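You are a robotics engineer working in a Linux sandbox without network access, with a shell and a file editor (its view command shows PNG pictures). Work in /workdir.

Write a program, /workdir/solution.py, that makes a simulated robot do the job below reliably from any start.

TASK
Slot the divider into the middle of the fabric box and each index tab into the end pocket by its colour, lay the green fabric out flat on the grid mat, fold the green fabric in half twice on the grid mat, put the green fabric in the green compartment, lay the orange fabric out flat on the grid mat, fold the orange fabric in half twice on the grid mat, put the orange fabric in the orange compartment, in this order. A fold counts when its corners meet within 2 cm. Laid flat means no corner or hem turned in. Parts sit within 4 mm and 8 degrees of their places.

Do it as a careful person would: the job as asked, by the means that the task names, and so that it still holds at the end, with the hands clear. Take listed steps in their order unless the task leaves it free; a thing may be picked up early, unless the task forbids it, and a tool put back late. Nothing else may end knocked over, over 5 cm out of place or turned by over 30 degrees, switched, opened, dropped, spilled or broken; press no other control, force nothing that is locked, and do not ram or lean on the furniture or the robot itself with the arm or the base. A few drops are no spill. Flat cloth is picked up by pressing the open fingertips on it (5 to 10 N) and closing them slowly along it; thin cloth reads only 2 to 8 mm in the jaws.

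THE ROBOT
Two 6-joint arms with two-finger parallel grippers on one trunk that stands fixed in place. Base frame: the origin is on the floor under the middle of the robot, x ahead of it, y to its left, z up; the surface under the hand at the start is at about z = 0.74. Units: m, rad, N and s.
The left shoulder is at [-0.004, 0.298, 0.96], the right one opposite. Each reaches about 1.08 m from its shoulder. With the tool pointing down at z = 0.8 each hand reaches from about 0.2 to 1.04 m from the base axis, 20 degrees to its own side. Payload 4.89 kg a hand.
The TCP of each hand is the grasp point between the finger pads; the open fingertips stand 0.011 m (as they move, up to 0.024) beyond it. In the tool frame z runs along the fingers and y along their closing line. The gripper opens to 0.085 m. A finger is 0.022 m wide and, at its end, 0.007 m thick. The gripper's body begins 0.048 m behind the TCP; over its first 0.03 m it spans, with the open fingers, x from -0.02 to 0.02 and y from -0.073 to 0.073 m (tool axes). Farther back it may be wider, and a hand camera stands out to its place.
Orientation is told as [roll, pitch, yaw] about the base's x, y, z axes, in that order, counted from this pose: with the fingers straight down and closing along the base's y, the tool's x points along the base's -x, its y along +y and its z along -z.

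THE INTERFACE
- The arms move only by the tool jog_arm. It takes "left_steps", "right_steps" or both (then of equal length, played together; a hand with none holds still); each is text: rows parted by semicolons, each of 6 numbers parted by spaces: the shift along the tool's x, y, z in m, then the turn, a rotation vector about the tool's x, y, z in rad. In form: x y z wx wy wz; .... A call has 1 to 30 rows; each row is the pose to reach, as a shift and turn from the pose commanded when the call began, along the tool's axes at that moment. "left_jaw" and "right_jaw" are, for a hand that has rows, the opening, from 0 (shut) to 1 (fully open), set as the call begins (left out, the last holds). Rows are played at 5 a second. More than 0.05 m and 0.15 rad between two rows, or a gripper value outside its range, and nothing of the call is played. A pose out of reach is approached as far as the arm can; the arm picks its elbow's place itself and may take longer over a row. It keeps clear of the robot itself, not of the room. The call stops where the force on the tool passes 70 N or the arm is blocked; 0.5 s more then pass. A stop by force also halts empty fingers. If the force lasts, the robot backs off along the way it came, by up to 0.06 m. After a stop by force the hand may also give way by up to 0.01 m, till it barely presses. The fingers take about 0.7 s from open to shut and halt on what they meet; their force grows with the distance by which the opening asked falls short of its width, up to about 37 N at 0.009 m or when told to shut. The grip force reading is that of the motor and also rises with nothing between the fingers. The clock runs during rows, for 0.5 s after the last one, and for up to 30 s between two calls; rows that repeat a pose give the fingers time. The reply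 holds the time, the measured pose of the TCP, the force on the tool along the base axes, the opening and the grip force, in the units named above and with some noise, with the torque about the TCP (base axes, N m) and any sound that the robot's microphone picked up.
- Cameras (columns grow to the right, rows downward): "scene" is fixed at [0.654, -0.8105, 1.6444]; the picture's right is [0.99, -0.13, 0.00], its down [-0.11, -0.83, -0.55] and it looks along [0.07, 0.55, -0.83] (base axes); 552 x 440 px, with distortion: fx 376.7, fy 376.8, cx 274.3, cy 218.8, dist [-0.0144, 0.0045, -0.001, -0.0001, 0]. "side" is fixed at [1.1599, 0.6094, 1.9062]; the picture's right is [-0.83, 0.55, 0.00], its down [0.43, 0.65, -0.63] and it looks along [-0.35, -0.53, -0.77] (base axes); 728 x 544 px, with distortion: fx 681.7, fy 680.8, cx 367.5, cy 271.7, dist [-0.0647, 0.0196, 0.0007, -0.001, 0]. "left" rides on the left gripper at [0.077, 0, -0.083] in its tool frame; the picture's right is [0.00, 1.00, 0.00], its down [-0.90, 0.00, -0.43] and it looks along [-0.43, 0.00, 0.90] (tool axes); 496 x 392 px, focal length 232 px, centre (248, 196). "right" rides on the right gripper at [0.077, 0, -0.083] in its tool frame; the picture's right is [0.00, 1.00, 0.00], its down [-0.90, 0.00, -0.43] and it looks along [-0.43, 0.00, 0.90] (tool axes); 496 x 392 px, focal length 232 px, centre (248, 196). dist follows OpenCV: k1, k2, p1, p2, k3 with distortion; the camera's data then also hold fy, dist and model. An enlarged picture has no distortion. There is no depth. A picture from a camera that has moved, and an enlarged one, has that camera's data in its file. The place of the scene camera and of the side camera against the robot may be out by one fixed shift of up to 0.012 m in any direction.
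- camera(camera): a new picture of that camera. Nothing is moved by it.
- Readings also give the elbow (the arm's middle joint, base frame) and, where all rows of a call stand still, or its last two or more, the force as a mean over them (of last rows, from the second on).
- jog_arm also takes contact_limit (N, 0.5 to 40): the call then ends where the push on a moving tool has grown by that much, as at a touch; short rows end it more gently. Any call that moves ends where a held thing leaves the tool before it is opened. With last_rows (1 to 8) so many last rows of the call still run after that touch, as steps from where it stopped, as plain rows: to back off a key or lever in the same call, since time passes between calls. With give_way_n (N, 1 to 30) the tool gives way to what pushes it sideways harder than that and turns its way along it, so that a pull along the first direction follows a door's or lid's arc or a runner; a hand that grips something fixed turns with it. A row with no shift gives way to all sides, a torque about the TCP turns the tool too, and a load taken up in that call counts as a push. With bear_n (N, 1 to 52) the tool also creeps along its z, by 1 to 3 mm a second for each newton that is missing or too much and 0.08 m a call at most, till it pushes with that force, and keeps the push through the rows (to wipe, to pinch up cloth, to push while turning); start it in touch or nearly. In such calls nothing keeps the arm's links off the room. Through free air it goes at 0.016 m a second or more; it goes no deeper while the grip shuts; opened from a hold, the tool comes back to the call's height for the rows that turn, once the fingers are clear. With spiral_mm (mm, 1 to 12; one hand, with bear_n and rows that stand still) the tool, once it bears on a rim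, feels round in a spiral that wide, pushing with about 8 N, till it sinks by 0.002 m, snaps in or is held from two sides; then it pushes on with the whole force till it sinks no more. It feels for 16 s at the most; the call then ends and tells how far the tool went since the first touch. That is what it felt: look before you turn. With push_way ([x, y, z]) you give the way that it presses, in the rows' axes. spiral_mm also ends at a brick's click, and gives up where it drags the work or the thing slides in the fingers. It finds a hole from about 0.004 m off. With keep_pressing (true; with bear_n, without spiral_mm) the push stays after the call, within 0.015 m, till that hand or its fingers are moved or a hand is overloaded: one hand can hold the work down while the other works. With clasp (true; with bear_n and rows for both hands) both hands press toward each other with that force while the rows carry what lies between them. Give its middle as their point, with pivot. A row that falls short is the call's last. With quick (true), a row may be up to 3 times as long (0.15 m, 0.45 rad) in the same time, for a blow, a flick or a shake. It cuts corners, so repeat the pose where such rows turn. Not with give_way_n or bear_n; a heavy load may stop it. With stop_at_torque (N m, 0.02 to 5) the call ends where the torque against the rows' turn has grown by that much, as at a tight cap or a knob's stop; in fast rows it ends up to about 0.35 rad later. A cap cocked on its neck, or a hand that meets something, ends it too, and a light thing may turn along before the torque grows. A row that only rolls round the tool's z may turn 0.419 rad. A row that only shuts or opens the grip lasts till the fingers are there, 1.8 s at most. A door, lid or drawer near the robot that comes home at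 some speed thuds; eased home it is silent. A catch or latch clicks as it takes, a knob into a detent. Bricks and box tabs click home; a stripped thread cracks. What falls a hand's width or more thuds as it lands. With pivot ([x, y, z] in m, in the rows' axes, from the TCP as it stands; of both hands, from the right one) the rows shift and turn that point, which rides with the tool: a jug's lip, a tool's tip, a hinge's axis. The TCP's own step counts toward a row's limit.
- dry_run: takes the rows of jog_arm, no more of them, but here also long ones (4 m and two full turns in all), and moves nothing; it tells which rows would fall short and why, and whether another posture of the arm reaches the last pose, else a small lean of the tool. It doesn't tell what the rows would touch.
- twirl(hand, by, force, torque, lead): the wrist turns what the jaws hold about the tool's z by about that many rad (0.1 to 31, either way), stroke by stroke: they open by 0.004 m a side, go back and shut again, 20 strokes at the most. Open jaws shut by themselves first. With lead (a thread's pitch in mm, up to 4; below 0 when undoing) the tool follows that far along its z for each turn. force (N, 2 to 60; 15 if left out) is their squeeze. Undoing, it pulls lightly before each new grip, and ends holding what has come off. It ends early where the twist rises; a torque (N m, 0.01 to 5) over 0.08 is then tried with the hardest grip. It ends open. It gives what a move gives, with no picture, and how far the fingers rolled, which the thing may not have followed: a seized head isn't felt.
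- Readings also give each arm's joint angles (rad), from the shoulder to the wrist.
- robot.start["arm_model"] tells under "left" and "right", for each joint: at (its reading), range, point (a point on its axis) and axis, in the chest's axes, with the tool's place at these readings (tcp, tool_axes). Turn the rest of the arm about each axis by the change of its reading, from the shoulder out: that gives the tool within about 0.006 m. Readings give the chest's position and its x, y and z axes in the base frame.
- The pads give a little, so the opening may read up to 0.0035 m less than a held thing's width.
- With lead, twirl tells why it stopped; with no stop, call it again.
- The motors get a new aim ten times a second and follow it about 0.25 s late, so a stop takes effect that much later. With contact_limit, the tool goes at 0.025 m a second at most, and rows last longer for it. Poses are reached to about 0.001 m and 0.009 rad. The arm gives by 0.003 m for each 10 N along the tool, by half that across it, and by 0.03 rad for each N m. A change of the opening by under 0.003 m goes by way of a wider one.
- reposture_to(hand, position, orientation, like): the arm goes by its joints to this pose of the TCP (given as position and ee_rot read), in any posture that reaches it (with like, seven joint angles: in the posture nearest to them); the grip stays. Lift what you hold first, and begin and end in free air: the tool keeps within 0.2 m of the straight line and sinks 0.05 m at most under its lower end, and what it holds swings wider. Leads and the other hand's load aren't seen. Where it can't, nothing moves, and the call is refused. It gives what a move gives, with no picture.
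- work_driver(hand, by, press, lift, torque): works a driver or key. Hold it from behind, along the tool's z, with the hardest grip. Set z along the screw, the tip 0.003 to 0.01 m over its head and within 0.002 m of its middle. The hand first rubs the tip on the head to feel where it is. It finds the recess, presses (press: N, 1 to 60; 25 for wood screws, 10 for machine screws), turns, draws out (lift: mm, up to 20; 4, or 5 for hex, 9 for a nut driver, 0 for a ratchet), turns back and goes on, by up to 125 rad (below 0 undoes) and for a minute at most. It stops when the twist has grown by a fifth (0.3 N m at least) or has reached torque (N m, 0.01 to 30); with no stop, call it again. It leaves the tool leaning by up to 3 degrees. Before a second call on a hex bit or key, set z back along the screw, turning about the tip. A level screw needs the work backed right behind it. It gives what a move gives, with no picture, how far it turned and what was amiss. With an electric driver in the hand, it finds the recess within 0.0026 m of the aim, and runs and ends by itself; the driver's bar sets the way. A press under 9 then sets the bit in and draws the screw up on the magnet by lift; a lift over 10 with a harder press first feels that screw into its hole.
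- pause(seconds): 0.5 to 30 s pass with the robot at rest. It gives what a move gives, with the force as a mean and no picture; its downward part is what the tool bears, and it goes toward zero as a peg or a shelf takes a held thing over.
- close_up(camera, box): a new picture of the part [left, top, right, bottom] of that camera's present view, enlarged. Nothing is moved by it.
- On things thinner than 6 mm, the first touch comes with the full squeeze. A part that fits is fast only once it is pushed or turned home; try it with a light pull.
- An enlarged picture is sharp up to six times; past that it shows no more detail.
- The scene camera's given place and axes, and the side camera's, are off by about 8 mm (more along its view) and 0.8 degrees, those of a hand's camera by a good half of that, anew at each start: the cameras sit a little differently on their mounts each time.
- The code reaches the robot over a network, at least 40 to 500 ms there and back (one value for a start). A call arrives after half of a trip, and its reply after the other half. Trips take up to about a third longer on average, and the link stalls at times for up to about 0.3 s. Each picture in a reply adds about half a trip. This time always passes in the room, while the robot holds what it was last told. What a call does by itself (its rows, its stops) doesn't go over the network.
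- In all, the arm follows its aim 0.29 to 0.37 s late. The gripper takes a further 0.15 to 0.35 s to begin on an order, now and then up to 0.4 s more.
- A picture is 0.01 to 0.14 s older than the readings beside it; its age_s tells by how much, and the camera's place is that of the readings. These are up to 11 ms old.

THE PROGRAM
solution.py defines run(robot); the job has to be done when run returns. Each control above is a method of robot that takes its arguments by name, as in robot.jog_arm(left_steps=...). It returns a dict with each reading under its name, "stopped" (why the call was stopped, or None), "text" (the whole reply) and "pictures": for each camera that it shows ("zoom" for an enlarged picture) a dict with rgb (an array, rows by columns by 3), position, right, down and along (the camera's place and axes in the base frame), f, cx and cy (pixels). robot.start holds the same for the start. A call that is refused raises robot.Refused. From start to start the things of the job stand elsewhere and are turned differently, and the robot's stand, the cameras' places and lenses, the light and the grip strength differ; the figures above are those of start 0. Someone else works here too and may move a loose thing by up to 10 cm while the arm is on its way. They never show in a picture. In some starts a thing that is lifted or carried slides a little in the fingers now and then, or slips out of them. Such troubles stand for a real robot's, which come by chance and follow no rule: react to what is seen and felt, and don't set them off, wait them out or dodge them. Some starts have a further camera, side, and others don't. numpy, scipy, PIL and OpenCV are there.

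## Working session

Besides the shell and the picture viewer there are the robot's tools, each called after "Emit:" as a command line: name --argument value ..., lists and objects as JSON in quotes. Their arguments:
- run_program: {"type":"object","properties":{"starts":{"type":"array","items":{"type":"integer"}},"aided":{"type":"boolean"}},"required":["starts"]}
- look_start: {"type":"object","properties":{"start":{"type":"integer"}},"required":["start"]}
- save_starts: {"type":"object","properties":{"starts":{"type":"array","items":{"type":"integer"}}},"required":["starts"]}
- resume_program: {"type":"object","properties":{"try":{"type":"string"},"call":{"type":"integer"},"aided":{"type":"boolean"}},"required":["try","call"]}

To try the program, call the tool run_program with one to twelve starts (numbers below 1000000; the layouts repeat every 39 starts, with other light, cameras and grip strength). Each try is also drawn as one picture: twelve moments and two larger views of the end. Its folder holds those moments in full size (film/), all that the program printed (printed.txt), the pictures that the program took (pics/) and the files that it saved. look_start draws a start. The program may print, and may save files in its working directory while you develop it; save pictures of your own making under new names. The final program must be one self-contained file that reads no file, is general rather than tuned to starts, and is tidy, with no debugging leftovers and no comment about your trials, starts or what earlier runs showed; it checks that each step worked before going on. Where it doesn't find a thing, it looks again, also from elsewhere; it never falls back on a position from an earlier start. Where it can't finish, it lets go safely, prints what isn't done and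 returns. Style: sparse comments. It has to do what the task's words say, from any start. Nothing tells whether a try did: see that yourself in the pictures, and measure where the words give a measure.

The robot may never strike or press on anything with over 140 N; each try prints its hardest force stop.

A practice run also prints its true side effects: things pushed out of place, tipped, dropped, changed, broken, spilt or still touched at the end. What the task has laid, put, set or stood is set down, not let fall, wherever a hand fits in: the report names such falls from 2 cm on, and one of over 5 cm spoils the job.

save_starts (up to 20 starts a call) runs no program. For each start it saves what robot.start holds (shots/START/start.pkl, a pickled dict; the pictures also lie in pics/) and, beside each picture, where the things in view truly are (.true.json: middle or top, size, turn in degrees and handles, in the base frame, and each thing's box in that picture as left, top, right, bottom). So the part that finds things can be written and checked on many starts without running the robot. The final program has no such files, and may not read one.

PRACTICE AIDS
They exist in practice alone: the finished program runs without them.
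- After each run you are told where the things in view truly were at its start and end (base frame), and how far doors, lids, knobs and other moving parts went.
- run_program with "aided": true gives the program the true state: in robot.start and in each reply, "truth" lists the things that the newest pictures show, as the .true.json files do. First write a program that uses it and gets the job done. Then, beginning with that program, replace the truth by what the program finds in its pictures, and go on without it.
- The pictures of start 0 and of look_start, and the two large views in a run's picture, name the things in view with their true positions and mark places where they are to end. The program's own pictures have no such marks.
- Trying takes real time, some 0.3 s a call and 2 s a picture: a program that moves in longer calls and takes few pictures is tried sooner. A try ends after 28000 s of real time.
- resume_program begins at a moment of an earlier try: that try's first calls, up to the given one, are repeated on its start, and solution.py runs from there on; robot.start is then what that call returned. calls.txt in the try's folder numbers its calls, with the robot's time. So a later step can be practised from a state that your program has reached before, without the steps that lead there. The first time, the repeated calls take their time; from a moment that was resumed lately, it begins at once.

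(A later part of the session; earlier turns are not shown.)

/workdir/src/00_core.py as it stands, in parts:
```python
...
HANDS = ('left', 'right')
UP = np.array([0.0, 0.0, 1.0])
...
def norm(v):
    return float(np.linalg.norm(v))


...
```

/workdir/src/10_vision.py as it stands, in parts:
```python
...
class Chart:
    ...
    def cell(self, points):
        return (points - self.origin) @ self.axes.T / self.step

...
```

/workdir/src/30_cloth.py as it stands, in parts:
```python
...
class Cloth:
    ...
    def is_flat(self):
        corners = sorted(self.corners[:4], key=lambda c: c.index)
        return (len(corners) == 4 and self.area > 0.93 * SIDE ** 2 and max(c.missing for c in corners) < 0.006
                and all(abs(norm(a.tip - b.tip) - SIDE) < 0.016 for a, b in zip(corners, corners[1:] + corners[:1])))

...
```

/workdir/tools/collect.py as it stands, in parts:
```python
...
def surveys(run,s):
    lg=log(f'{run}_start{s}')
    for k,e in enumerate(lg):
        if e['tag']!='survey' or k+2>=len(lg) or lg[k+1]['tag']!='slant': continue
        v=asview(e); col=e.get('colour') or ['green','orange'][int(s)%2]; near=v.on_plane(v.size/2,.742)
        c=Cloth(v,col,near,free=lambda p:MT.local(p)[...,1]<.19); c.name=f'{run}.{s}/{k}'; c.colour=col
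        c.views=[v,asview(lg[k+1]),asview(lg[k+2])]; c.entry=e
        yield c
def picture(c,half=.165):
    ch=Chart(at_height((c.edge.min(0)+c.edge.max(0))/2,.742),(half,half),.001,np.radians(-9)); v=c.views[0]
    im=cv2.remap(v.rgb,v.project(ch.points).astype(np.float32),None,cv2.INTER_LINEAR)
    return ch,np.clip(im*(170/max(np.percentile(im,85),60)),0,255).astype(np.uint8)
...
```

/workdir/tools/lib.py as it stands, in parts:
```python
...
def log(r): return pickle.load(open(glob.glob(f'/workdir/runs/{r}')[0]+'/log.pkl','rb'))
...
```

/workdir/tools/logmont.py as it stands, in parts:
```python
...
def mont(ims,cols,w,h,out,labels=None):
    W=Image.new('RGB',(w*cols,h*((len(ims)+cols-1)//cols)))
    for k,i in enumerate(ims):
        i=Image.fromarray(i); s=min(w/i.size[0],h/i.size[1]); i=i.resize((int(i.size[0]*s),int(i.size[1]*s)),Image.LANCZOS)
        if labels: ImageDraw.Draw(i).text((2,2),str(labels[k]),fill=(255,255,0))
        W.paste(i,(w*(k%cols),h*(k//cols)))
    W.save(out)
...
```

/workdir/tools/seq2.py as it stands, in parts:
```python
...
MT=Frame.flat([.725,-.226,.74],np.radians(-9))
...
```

Emit:
run_program --starts '[0,1,2,3,4,5,6,7,8,9,10,11]' --aided true

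```text
start 0: the program ran to its end; ended at 284 s after 130 calls; force stops 0; side effects: none; picture: runs/015_start0/film.png
truly, at the start (base frame, m): divider middle [0.939, -0.334, 0.779], turned -118.0 degrees; green index tab middle [0.877, -0.357, 0.774], turned -118.0 degrees; orange index tab middle [0.924, -0.269, 0.774], turned -118.0 degrees; green fabric middle [0.62, -0.487, 0.755]; grid mat top [0.725, -0.226, 0.74], turned -99.0 degrees; green compartment top [0.719, 0.069, 0.746], turned -99.0 degrees; orange fabric middle [0.807, -0.548, 0.756]; orange compartment top [0.891, 0.042, 0.746], turned -99.0 degrees; fabric box middle [0.805, 0.055, 0.765], turned -99.0 degrees
truly, at the end (base frame, m): divider middle [0.94, -0.334, 0.779], turned -118.0 degrees; green index tab middle [0.879, -0.358, 0.774], turned -118.0 degrees; orange index tab middle [0.925, -0.269, 0.774], turned -118.0 degrees; green fabric middle [0.746, -0.222, 0.743]; grid mat top [0.725, -0.226, 0.74], turned -99.0 degrees; green compartment top [0.719, 0.069, 0.746], turned -99.0 degrees; orange fabric middle [0.807, -0.548, 0.756]; orange compartment top [0.891, 0.042, 0.746], turned -99.0 degrees; hat bobble middle [0.576, 0.332, 0.749], turned -99.0 degrees; doll bodice middle [0.655, 0.319, 0.758], turned -119.0 degrees; divider block middle [0.921, -0.324, 0.75], turned -118.0 degrees; doll hat middle [0.743, 0.3, 0.748], turned -99.0 degrees; fabric box middle [0.805, 0.055, 0.765], turned -99.0 degrees; doll shoe middle [0.596, 0.419, 0.747], turned -129.0 degrees; striped doll stocking middle [0.677, 0.397, 0.758], turned -99.0 degrees

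start 1: the program ran to its end; ended at 263 s after 136 calls; force stops 0; side effects: none; picture: runs/015_start1/film.png
truly, at the start (base frame, m): divider middle [0.97, -0.267, 0.779], turned -123.0 degrees; green index tab middle [0.906, -0.285, 0.774], turned -123.0 degrees; orange index tab middle [0.96, -0.201, 0.774], turned -123.0 degrees; green fabric middle [0.62, -0.487, 0.755]; grid mat top [0.725, -0.226, 0.74], turned -99.0 degrees; green compartment top [0.719, 0.069, 0.746], turned -99.0 degrees; orange fabric middle [0.807, -0.548, 0.756]; orange compartment top [0.891, 0.042, 0.746], turned -99.0 degrees; fabric box middle [0.805, 0.055, 0.765], turned -99.0 degrees; doll bodice middle [0.655, 0.319, 0.758], turned -119.0 degrees; hat bobble middle [0.576, 0.332, 0.749], turned -99.0 degrees; doll hat middle [0.743, 0.3, 0.748], turned -99.0 degrees
truly, at the end (base frame, m): divider middle [0.97, -0.267, 0.779], turned -123.0 degrees; green index tab middle [0.906, -0.285, 0.774], turned -123.0 degrees; orange index tab middle [0.96, -0.201, 0.774], turned -123.0 degrees; green fabric middle [0.744, -0.237, 0.742]; grid mat top [0.725, -0.226, 0.74], turned -99.0 degrees; green compartment top [0.719, 0.069, 0.746], turned -99.0 degrees; orange fabric middle [0.807, -0.548, 0.756]; orange compartment top [0.891, 0.042, 0.746], turned -99.0 degrees; hat bobble middle [0.576, 0.332, 0.749], turned -99.0 degrees; doll bodice middle [0.655, 0.319, 0.758], turned -119.0 degrees; doll hat middle [0.743, 0.3, 0.748], turned -99.0 degrees; fabric box middle [0.805, 0.055, 0.765], turned -99.0 degrees; divider block middle [0.951, -0.255, 0.75], turned -123.0 degrees; doll shoe middle [0.596, 0.419, 0.747], turned -129.0 degrees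; striped doll stocking middle [0.677, 0.397, 0.758], turned -99.0 degrees

start 2: the program ran to its end; ended at 272 s after 164 calls; force stops 0; side effects: none; picture: runs/015_start2/film.png
truly, at the start (base frame, m): divider middle [1.008, -0.23, 0.779], turned -125.0 degrees; green index tab middle [0.943, -0.245, 0.774], turned -125.0 degrees; orange index tab middle [1.001, -0.164, 0.774], turned -125.0 degrees; green fabric middle [0.621, -0.487, 0.755]; grid mat top [0.725, -0.226, 0.74], turned -99.0 degrees; green compartment top [0.719, 0.069, 0.746], turned -99.0 degrees; orange fabric middle [0.807, -0.548, 0.756]; orange compartment top [0.891, 0.042, 0.746], turned -99.0 degrees; fabric box middle [0.805, 0.055, 0.765], turned -99.0 degrees; yellow doll t-shirt middle [0.694, -0.855, 0.761]; doll bodice middle [0.655, 0.319, 0.758], turned -119.0 degrees
truly, at the end (base frame, m): divider middle [1.008, -0.23, 0.779], turned -125.0 degrees; green index tab middle [0.943, -0.245, 0.774], turned -125.0 degrees; orange index tab middle [1.001, -0.164, 0.774], turned -125.0 degrees; green fabric middle [0.729, -0.23, 0.742]; grid mat top [0.725, -0.226, 0.74], turned -99.0 degrees; green compartment top [0.719, 0.069, 0.746], turned -99.0 degrees; orange fabric middle [0.807, -0.548, 0.756]; orange compartment top [0.891, 0.042, 0.746], turned -99.0 degrees; hat bobble middle [0.576, 0.332, 0.749], turned -99.0 degrees; doll bodice middle [0.655, 0.319, 0.758], turned -119.0 degrees; doll hat middle [0.743, 0.3, 0.748], turned -99.0 degrees; fabric box middle [0.805, 0.055, 0.765], turned -99.0 degrees; doll shoe middle [0.596, 0.419, 0.747], turned -129.0 degrees; striped doll stocking middle [0.677, 0.397, 0.758], turned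 -99.0 degrees

start 3: the program ran to its end; ended at 274 s after 137 calls; force stops 0; side effects: none; picture: runs/015_start3/film.png
truly, at the start (base frame, m): divider middle [1.013, -0.217, 0.779], turned -123.0 degrees; green index tab middle [0.949, -0.235, 0.774], turned -123.0 degrees; orange index tab middle [1.003, -0.151, 0.774], turned -123.0 degrees; green fabric middle [0.621, -0.487, 0.755]; grid mat top [0.725, -0.226, 0.74], turned -99.0 degrees; green compartment top [0.719, 0.069, 0.746], turned -99.0 degrees; orange fabric middle [0.807, -0.548, 0.756]; orange compartment top [0.891, 0.042, 0.746], turned -99.0 degrees; fabric box middle [0.805, 0.055, 0.765], turned -99.0 degrees; doll bodice middle [0.655, 0.319, 0.758], turned -119.0 degrees; doll hat middle [0.743, 0.3, 0.748], turned -99.0 degrees; hat bobble middle [0.576, 0.332, 0.749], turned -99.0 degrees; striped doll stocking middle [0.677, 0.397, 0.758], turned -99.0 degrees; doll flounce middle [0.761, 0.383, 0.747], turned -99.0 degrees; doll shoe middle [0.596, 0.419, 0.747], turned -129.0 degrees
truly, at the end (base frame, m): divider middle [1.013, -0.217, 0.779], turned -123.0 degrees; green index tab middle [0.949, -0.235, 0.774], turned -123.0 degrees; orange index tab middle [1.003, -0.151, 0.774], turned -123.0 degrees; green fabric middle [0.792, -0.228, 0.748]; grid mat top [0.725, -0.226, 0.74], turned -99.0 degrees; green compartment top [0.719, 0.069, 0.746], turned -99.0 degrees; orange fabric middle [0.807, -0.548, 0.756]; orange compartment top [0.891, 0.042, 0.746], turned -99.0 degrees; hat bobble middle [0.576, 0.332, 0.749], turned -99.0 degrees; doll bodice middle [0.655, 0.319, 0.758], turned -119.0 degrees; doll hat middle [0.743, 0.3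, 0.748], turned -99.0 degrees; fabric box middle [0.805, 0.055, 0.765], turned -99.0 degrees; doll shoe middle [0.596, 0.419, 0.747], turned -129.0 degrees; striped doll stocking middle [0.677, 0.397, 0.758], turned -99.0 degrees

start 4: the program ran to its end; ended at 296 s after 136 calls; force stops 0; side effects: none; picture: runs/015_start4/film.png
truly, at the start (base frame, m): divider middle [0.938, -0.302, 0.779], turned -98.0 degrees; green index tab middle [0.887, -0.345, 0.774], turned -98.0 degrees; orange index tab middle [0.901, -0.246, 0.774], turned -98.0 degrees; green fabric middle [0.621, -0.487, 0.755]; grid mat top [0.725, -0.226, 0.74], turned -99.0 degrees; green compartment top [0.719, 0.069, 0.746], turned -99.0 degrees; orange fabric middle [0.807, -0.548, 0.756]; orange compartment top [0.891, 0.042, 0.746], turned -99.0 degrees; fabric box middle [0.805, 0.055, 0.765], turned -99.0 degrees; doll bodice middle [0.655, 0.319, 0.758], turned -119.0 degrees; hat bobble middle [0.576, 0.332, 0.749], turned -99.0 degrees; doll hat middle [0.743, 0.3, 0.748], turned -99.0 degrees
truly, at the end (base frame, m): divider middle [0.938, -0.302, 0.779], turned -98.0 degrees; green index tab middle [0.887, -0.345, 0.774], turned -98.0 degrees; orange index tab middle [0.9, -0.246, 0.774], turned -98.0 degrees; green fabric middle [0.656, -0.225, 0.743]; grid mat top [0.725, -0.226, 0.74], turned -99.0 degrees; green compartment top [0.719, 0.069, 0.746], turned -99.0 degrees; orange fabric middle [0.807, -0.548, 0.756]; orange compartment top [0.891, 0.042, 0.746], turned -99.0 degrees; hat bobble middle [0.576, 0.332, 0.749], turned -99.0 degrees; doll bodice middle [0.655, 0.319, 0.758], turned -119.0 degrees; divider block middle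 [0.916, -0.299, 0.75], turned -98.0 degrees; doll hat middle [0.743, 0.3, 0.748], turned -99.0 degrees; fabric box middle [0.805, 0.055, 0.765], turned -99.0 degrees; doll shoe middle [0.596, 0.419, 0.747], turned -129.0 degrees; striped doll stocking middle [0.677, 0.397, 0.758], turned -99.0 degrees

start 5: the program ran to its end; ended at 285 s after 162 calls; force stops 0; side effects: none; picture: runs/015_start5/film.png
truly, at the start (base frame, m): divider middle [0.961, -0.268, 0.779], turned -131.0 degrees; green index tab middle [0.895, -0.277, 0.774], turned -131.0 degrees; orange index tab middle [0.961, -0.201, 0.774], turned -131.0 degrees; green fabric middle [0.621, -0.487, 0.755]; grid mat top [0.725, -0.226, 0.74], turned -99.0 degrees; green compartment top [0.719, 0.069, 0.746], turned -99.0 degrees; orange fabric middle [0.807, -0.548, 0.756]; orange compartment top [0.891, 0.042, 0.746], turned -99.0 degrees; fabric box middle [0.805, 0.055, 0.765], turned -99.0 degrees
truly, at the end (base frame, m): divider middle [0.961, -0.268, 0.779], turned -131.0 degrees; green index tab middle [0.895, -0.276, 0.774], turned -131.0 degrees; orange index tab middle [0.961, -0.201, 0.774], turned -131.0 degrees; green fabric middle [0.753, -0.223, 0.743]; grid mat top [0.725, -0.226, 0.74], turned -99.0 degrees; green compartment top [0.719, 0.069, 0.746], turned -99.0 degrees; orange fabric middle [0.807, -0.548, 0.756]; orange compartment top [0.891, 0.042, 0.746], turned -99.0 degrees; hat bobble middle [0.576, 0.332, 0.749], turned -99.0 degrees; doll bodice middle [0.655, 0.319, 0.758], turned -119.0 degrees; doll hat middle [0.743, 0.3, 0.748], turned -99.0 degrees; fabric box middle [0.805, 0.055, 0.765], turned -99.0 degrees; divider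 block middle [0.945, -0.254, 0.75], turned -131.0 degrees; doll shoe middle [0.596, 0.419, 0.747], turned -129.0 degrees; striped doll stocking middle [0.677, 0.397, 0.758], turned -99.0 degrees

start 6: the program ran to its end; ended at 288 s after 135 calls; force stops 0; side effects: none; picture: runs/015_start6/film.png
truly, at the start (base frame, m): divider middle [0.964, -0.304, 0.779], turned -101.0 degrees; green index tab middle [0.912, -0.344, 0.774], turned -101.0 degrees; orange index tab middle [0.93, -0.246, 0.774], turned -101.0 degrees; green fabric middle [0.621, -0.487, 0.755]; grid mat top [0.725, -0.226, 0.74], turned -99.0 degrees; green compartment top [0.719, 0.069, 0.746], turned -99.0 degrees; orange fabric middle [0.807, -0.548, 0.756]; orange compartment top [0.891, 0.042, 0.746], turned -99.0 degrees; fabric box middle [0.805, 0.055, 0.765], turned -99.0 degrees
truly, at the end (base frame, m): divider middle [0.964, -0.304, 0.779], turned -101.0 degrees; green index tab middle [0.912, -0.344, 0.774], turned -101.0 degrees; orange index tab middle [0.93, -0.246, 0.774], turned -101.0 degrees; green fabric middle [0.617, -0.488, 0.755]; grid mat top [0.725, -0.226, 0.74], turned -99.0 degrees; green compartment top [0.719, 0.069, 0.746], turned -99.0 degrees; orange fabric middle [0.627, -0.249, 0.745]; orange compartment top [0.891, 0.042, 0.746], turned -99.0 degrees; hat bobble middle [0.576, 0.332, 0.749], turned -99.0 degrees; doll bodice middle [0.655, 0.319, 0.758], turned -119.0 degrees; doll hat middle [0.743, 0.3, 0.748], turned -99.0 degrees; fabric box middle [0.805, 0.055, 0.765], turned -99.0 degrees; divider block middle [0.942, -0.299, 0.75], turned -101.0 degrees; doll shoe middle [0.596, 0.419, 0.747], turned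 -129.0 degrees; striped doll stocking middle [0.677, 0.397, 0.758], turned -99.0 degrees

start 7: the program ran to its end; ended at 253 s after 136 calls; force stops 0; side effects: none; picture: runs/015_start7/film.png
truly, at the start (base frame, m): divider middle [0.964, -0.301, 0.779], turned -93.0 degrees; green index tab middle [0.918, -0.349, 0.774], turned -93.0 degrees; orange index tab middle [0.922, -0.249, 0.774], turned -93.0 degrees; green fabric middle [0.621, -0.487, 0.755]; grid mat top [0.725, -0.226, 0.74], turned -99.0 degrees; green compartment top [0.719, 0.069, 0.746], turned -99.0 degrees; orange fabric middle [0.807, -0.548, 0.756]; orange compartment top [0.891, 0.042, 0.746], turned -99.0 degrees; fabric box middle [0.805, 0.055, 0.765], turned -99.0 degrees; doll bodice middle [0.655, 0.319, 0.758], turned -119.0 degrees; hat bobble middle [0.576, 0.332, 0.749], turned -99.0 degrees
truly, at the end (base frame, m): divider middle [0.964, -0.301, 0.779], turned -93.0 degrees; green index tab middle [0.918, -0.349, 0.774], turned -93.0 degrees; orange index tab middle [0.922, -0.249, 0.774], turned -93.0 degrees; green fabric middle [0.656, -0.221, 0.742]; grid mat top [0.725, -0.226, 0.74], turned -99.0 degrees; green compartment top [0.719, 0.069, 0.746], turned -99.0 degrees; orange fabric middle [0.807, -0.548, 0.756]; orange compartment top [0.891, 0.042, 0.746], turned -99.0 degrees; hat bobble middle [0.576, 0.332, 0.749], turned -99.0 degrees; doll bodice middle [0.655, 0.319, 0.758], turned -119.0 degrees; fabric box middle [0.805, 0.055, 0.765], turned -99.0 degrees; doll hat middle [0.743, 0.3, 0.748], turned -99.0 degrees; doll shoe middle [0.596, 0.419, 0.747], turned -129.0 degrees; divider block middle [0.942, -0.3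, 0.75], turned -93.0 degrees; striped doll stocking middle [0.677, 0.397, 0.758], turned -99.0 degrees

start 8: the program ran to its end; ended at 252 s after 122 calls; force stops 0; side effects: none; picture: runs/015_start8/film.png
truly, at the start (base frame, m): divider middle [0.99, -0.238, 0.779], turned -91.0 degrees; green index tab middle [0.946, -0.287, 0.774], turned -91.0 degrees; orange index tab middle [0.947, -0.187, 0.774], turned -91.0 degrees; green fabric middle [0.621, -0.487, 0.755]; grid mat top [0.725, -0.226, 0.74], turned -99.0 degrees; green compartment top [0.719, 0.069, 0.746], turned -99.0 degrees; orange fabric middle [0.807, -0.548, 0.756]; orange compartment top [0.891, 0.042, 0.746], turned -99.0 degrees; fabric box middle [0.805, 0.055, 0.765], turned -99.0 degrees; doll bodice middle [0.655, 0.319, 0.758], turned -119.0 degrees; doll hat middle [0.743, 0.3, 0.748], turned -99.0 degrees; hat bobble middle [0.576, 0.332, 0.749], turned -99.0 degrees; striped doll stocking middle [0.677, 0.397, 0.758], turned -99.0 degrees
truly, at the end (base frame, m): divider middle [0.99, -0.238, 0.779], turned -91.0 degrees; green index tab middle [0.946, -0.287, 0.774], turned -91.0 degrees; orange index tab middle [0.947, -0.187, 0.774], turned -91.0 degrees; green fabric middle [0.697, -0.168, 0.747]; grid mat top [0.725, -0.226, 0.74], turned -99.0 degrees; green compartment top [0.719, 0.069, 0.746], turned -99.0 degrees; orange fabric middle [0.807, -0.548, 0.756]; orange compartment top [0.891, 0.042, 0.746], turned -99.0 degrees; hat bobble middle [0.576, 0.332, 0.749], turned -99.0 degrees; doll bodice middle [0.655, 0.319, 0.758], turned -119.0 degrees; doll hat middle [0.743, 0.3, 0.748], turned -99.0 degrees; fabric box middle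 [0.805, 0.055, 0.765], turned -99.0 degrees; doll shoe middle [0.596, 0.419, 0.747], turned -129.0 degrees; striped doll stocking middle [0.677, 0.397, 0.758], turned -99.0 degrees; divider block middle [0.968, -0.238, 0.75], turned -91.0 degrees

start 9: the program ran to its end; ended at 273 s after 150 calls; force stops 0; side effects: none; picture: runs/015_start9/film.png
truly, at the start (base frame, m): divider middle [0.961, -0.227, 0.779], turned -111.0 degrees; green index tab middle [0.902, -0.258, 0.774], turned -111.0 degrees; orange index tab middle [0.938, -0.165, 0.774], turned -111.0 degrees; green fabric middle [0.621, -0.487, 0.755]; grid mat top [0.725, -0.226, 0.74], turned -99.0 degrees; green compartment top [0.719, 0.069, 0.746], turned -99.0 degrees; orange fabric middle [0.807, -0.548, 0.756]; orange compartment top [0.891, 0.042, 0.746], turned -99.0 degrees; fabric box middle [0.805, 0.055, 0.765], turned -99.0 degrees; doll bodice middle [0.655, 0.319, 0.758], turned -119.0 degrees; doll hat middle [0.743, 0.3, 0.748], turned -99.0 degrees; hat bobble middle [0.576, 0.332, 0.749], turned -99.0 degrees; striped doll stocking middle [0.677, 0.397, 0.758], turned -99.0 degrees; doll flounce middle [0.761, 0.383, 0.747], turned -99.0 degrees; doll shoe middle [0.596, 0.419, 0.747], turned -129.0 degrees
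truly, at the end (base frame, m): divider middle [0.961, -0.227, 0.779], turned -111.0 degrees; green index tab middle [0.902, -0.258, 0.774], turned -111.0 degrees; orange index tab middle [0.938, -0.165, 0.774], turned -111.0 degrees; green fabric middle [0.62, -0.487, 0.754]; grid mat top [0.725, -0.226, 0.74], turned -99.0 degrees; green compartment top [0.719, 0.069, 0.746], turned -99.0 degrees; orange fabric middle [0.751, -0.249, 0.743]; orange compartment top [0.891, 0.042, 0.746], turned -99.0 degrees; hat bobble middle [0.576, 0.332, 0.749], turned -99.0 degrees; doll bodice middle [0.655, 0.319, 0.758], turned -119.0 degrees; doll hat middle [0.743, 0.3, 0.748], turned -99.0 degrees; fabric box middle [0.805, 0.055, 0.765], turned -99.0 degrees; divider block middle [0.941, -0.219, 0.75], turned -111.0 degrees; doll shoe middle [0.596, 0.419, 0.747], turned -129.0 degrees; striped doll stocking middle [0.677, 0.397, 0.758], turned -99.0 degrees

start 10: the program ran to its end; ended at 268 s after 138 calls; force stops 0; side effects: none; picture: runs/015_start10/film.png
truly, at the start (base frame, m): divider middle [0.974, -0.216, 0.779], turned -102.0 degrees; green index tab middle [0.921, -0.256, 0.774], turned -102.0 degrees; orange index tab middle [0.941, -0.158, 0.774], turned -102.0 degrees; green fabric middle [0.62, -0.487, 0.755]; grid mat top [0.725, -0.226, 0.74], turned -99.0 degrees; green compartment top [0.719, 0.069, 0.746], turned -99.0 degrees; orange fabric middle [0.807, -0.548, 0.756]; orange compartment top [0.891, 0.042, 0.746], turned -99.0 degrees; doll head middle [0.611, 0.523, 0.756], turned -69.0 degrees; doll shoe middle [0.596, 0.419, 0.747], turned -129.0 degrees; hat bobble middle [0.576, 0.332, 0.749], turned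 -99.0 degrees; doll shoe middle [0.629, 0.628, 0.747], turned -74.0 degrees; striped doll stocking middle [0.677, 0.397, 0.758], turned -99.0 degrees; doll bodice middle [0.655, 0.319, 0.758], turned -119.0 degrees; doll plinth middle [0.735, 0.504, 0.783], turned -99.0 degrees; striped doll stocking middle [0.713, 0.624, 0.758], turned -99.0 degrees
truly, at the end (base frame, m): divider middle [0.974, -0.216, 0.779], turned -102.0 degrees; green index tab middle [0.921, -0.256, 0.774], turned -102.0 degrees; orange index tab middle [0.941, -0.158, 0.774], turned -102.0 degrees; green fabric middle [0.62, -0.488, 0.755]; grid mat top [0.725, -0.226, 0.74], turned -99.0 degrees; green compartment top [0.719, 0.069, 0.746], turned -99.0 degrees; orange fabric middle [0.745, -0.241, 0.744]; orange compartment top [0.891, 0.042, 0.746], turned -99.0 degrees; hat bobble middle [0.576, 0.332, 0.749], turned -99.0 degrees; doll bodice middle [0.655, 0.319, 0.758], turned -119.0 degrees; doll hat middle [0.743, 0.3, 0.748], turned -99.0 degrees; fabric box middle [0.805, 0.055, 0.765], turned -99.0 degrees; doll shoe middle [0.596, 0.419, 0.747], turned -129.0 degrees; striped doll stocking middle [0.677, 0.397, 0.758], turned -99.0 degrees; divider block middle [0.953, -0.212, 0.75], turned -102.0 degrees

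start 11: the program ran to its end; ended at 283 s after 164 calls; force stops 0; side effects: none; picture: runs/015_start11/film.png
truly, at the start (base frame, m): divider middle [0.984, -0.234, 0.779], turned -124.0 degrees; green index tab middle [0.92, -0.252, 0.774], turned -124.0 degrees; orange index tab middle [0.976, -0.168, 0.774], turned -124.0 degrees; green fabric middle [0.62, -0.487, 0.755]; grid mat top [0.725, -0.226, 0.74], turned -99.0 degrees; green compartment top [0.719, 0.069, 0.746], turned -99.0 degrees; orange fabric middle [0.807, -0.548, 0.756]; orange compartment top [0.891, 0.042, 0.746], turned -99.0 degrees; fabric box middle [0.805, 0.055, 0.765], turned -99.0 degrees; doll bodice middle [0.655, 0.319, 0.758], turned -119.0 degrees; hat bobble middle [0.576, 0.332, 0.749], turned -99.0 degrees; doll hat middle [0.743, 0.3, 0.748], turned -99.0 degrees
truly, at the end (base frame, m): divider middle [0.984, -0.234, 0.779], turned -124.0 degrees; green index tab middle [0.92, -0.252, 0.774], turned -124.0 degrees; orange index tab middle [0.976, -0.168, 0.774], turned -124.0 degrees; green fabric middle [0.734, -0.232, 0.743]; grid mat top [0.725, -0.226, 0.74], turned -99.0 degrees; green compartment top [0.719, 0.069, 0.746], turned -99.0 degrees; orange fabric middle [0.807, -0.548, 0.756]; orange compartment top [0.891, 0.042, 0.746], turned -99.0 degrees; hat bobble middle [0.576, 0.332, 0.749], turned -99.0 degrees; doll bodice middle [0.655, 0.319, 0.758], turned -119.0 degrees; doll hat middle [0.743, 0.3, 0.748], turned -99.0 degrees; fabric box middle [0.805, 0.055, 0.765], turned -99.0 degrees; doll shoe middle [0.596, 0.419, 0.747], turned -129.0 degrees; striped doll stocking middle [0.677, 0.397, 0.758], turned -99.0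 degrees; divider block middle [0.966, -0.222, 0.75], turned -124.0 degrees
```

```bash
cd /workdir; python3 tools/seq2.py 015 158 view/a.png f 0 1 2 3 4 5 6 7 8 9 10 11 >/dev/null; python3 - <<'EOF'
import sys; sys.path.insert(0,'tools')
from collect import *
ims=[];L=[]
for grp in ((0,1),(7,8),(2,3),(4,5),(11,9),(6,10)):
  for s in grp:
    cs=[c for c in surveys('015',s) if norm(c.middle-MT.p)<.2][:6]
    for c in cs:
        ch,im=picture(c,.15)
        for p,d in c.entry.get('grips',[]):
            w=np.cross(UP,d)*.011
            for sg in(1,-1): cv2.line(im,*(tuple(int(x) for x in ch.cell(p+sg*d*.02+t*w)) for t in(1,-1)),(255,0,255),2)
        ims.append(im[::-1]); L.append('%s %.4f %s'%(c.name[4:],c.area,'F'*int(c.is_flat())))
    ims+=[np.zeros((9,9,3),np.uint8)]*(6-len(cs)); L+=['']*(6-len(cs))
mont(ims[:36],6,262,262,'view/a.png',L[:36]); mont(ims[36:],6,262,262,'view/b.png',L[36:])
EOF
```

```text
(no output)
```

View /workdir/view/a.png

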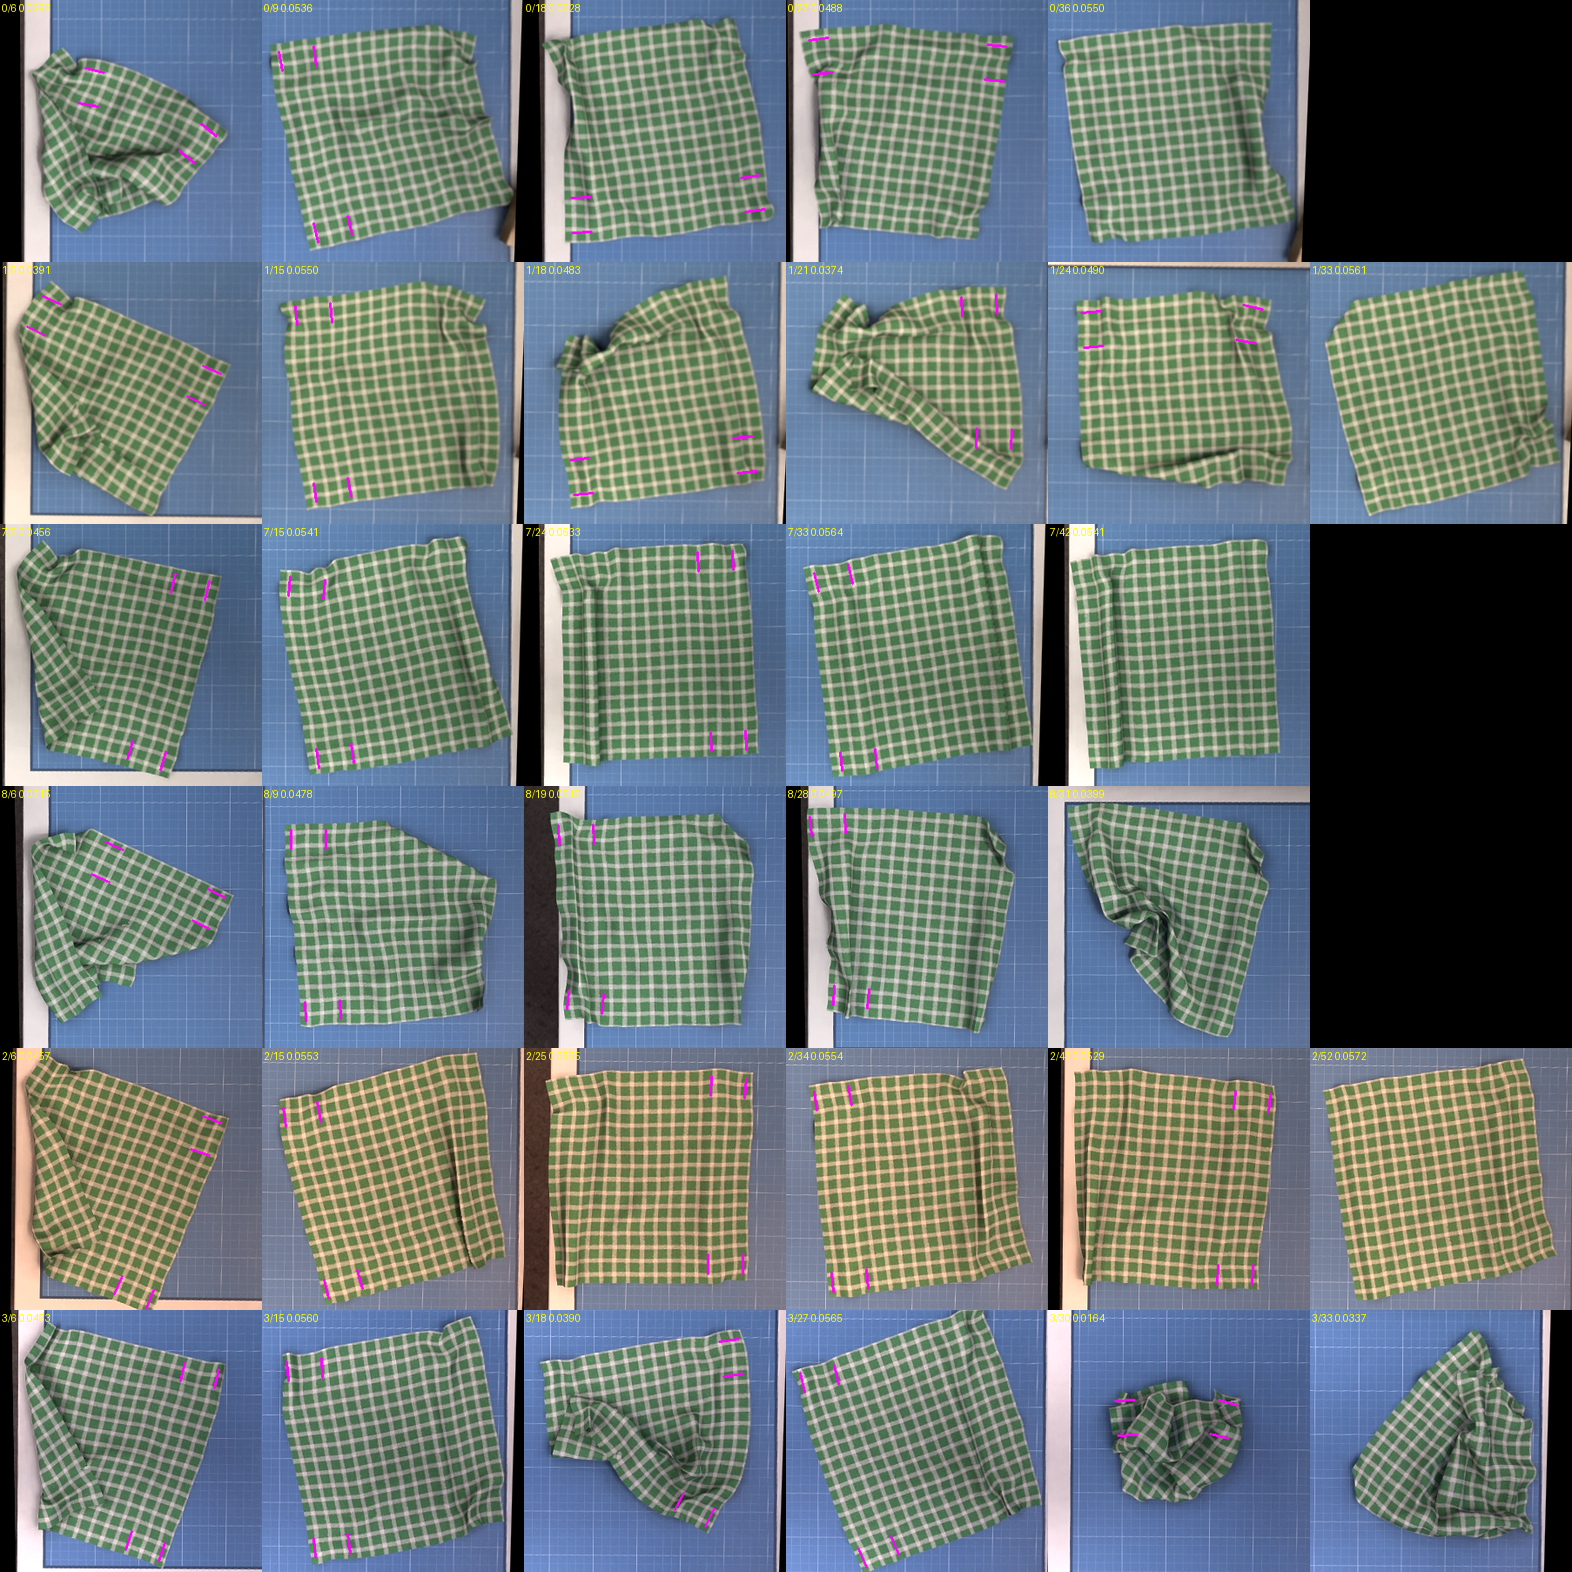

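View /workdir/view/b.png

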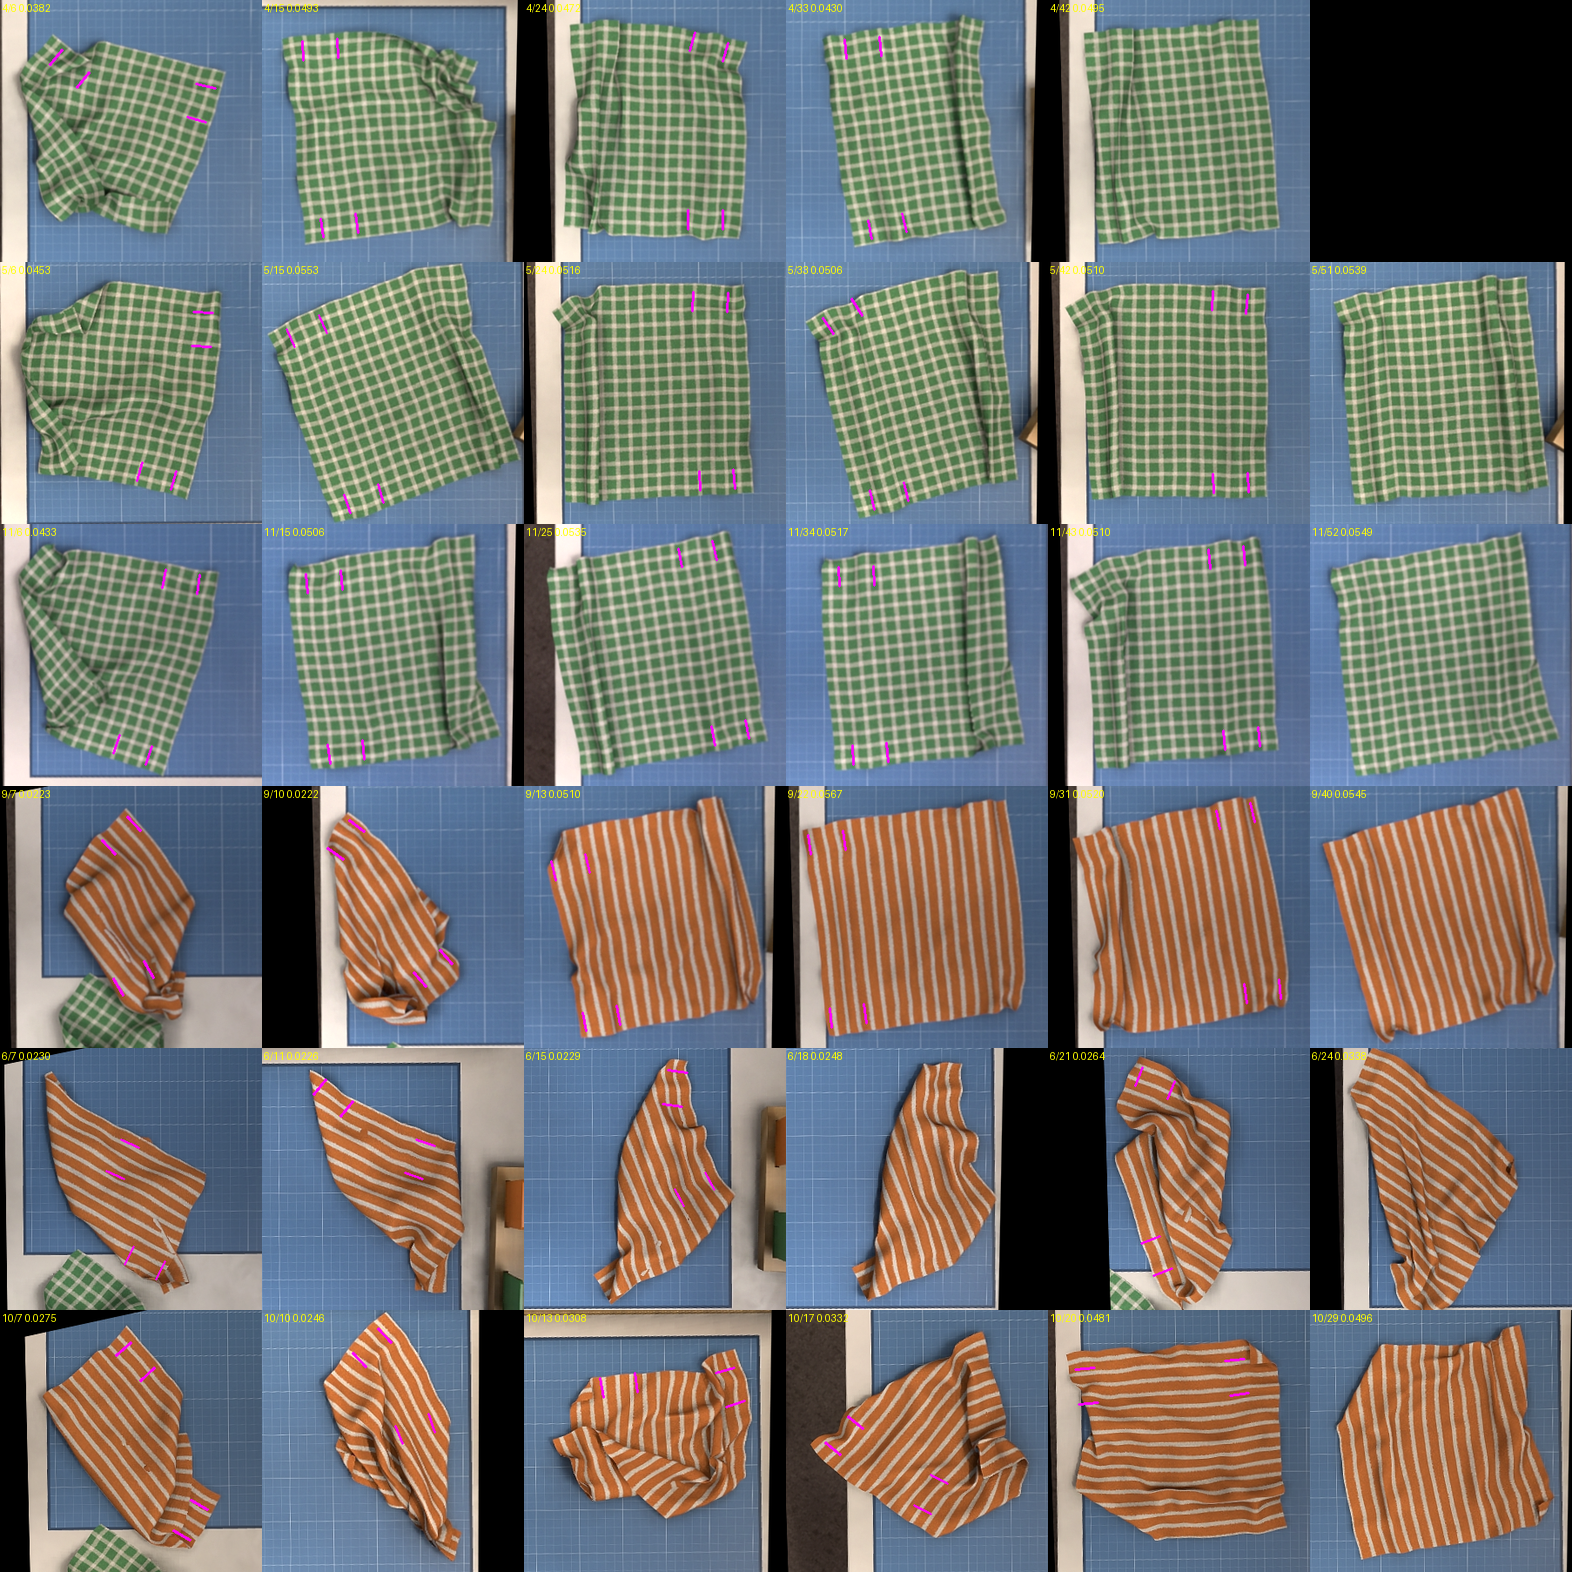

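```bash
cd /workdir; python3 - <<'EOF'
import sys; sys.path.insert(0,'tools')
from collect import *
ims=[];L=[]
for s,k0 in ((7,15),(7,24),(2,15),(2,25),(11,25),(9,22)):
    lg=log(f'015_start{s}'); es=[e for e in lg[k0:k0+10] if e['tag'] in('over','down','open')]
    for h in HANDS:
        for e in es:
            if e['cam']==h:
                im=e['pic']['rgb']; ims.append(np.clip(im*(190/max(np.percentile(im,90),60)),0,255).astype(np.uint8)); r=e['read']
                L.append('%d/%d %s %s z%.4f F%s w%.3f'%(s,k0,h[0],e['tag'],r[h+'_position'][2]-.7645,np.round(r[h+'_wrist_force']).astype(int).tolist(),r[h+'_gripper_width']))
mont(ims,6,320,250,'view/a.png',L)
EOF
```

```text
(no output)
```

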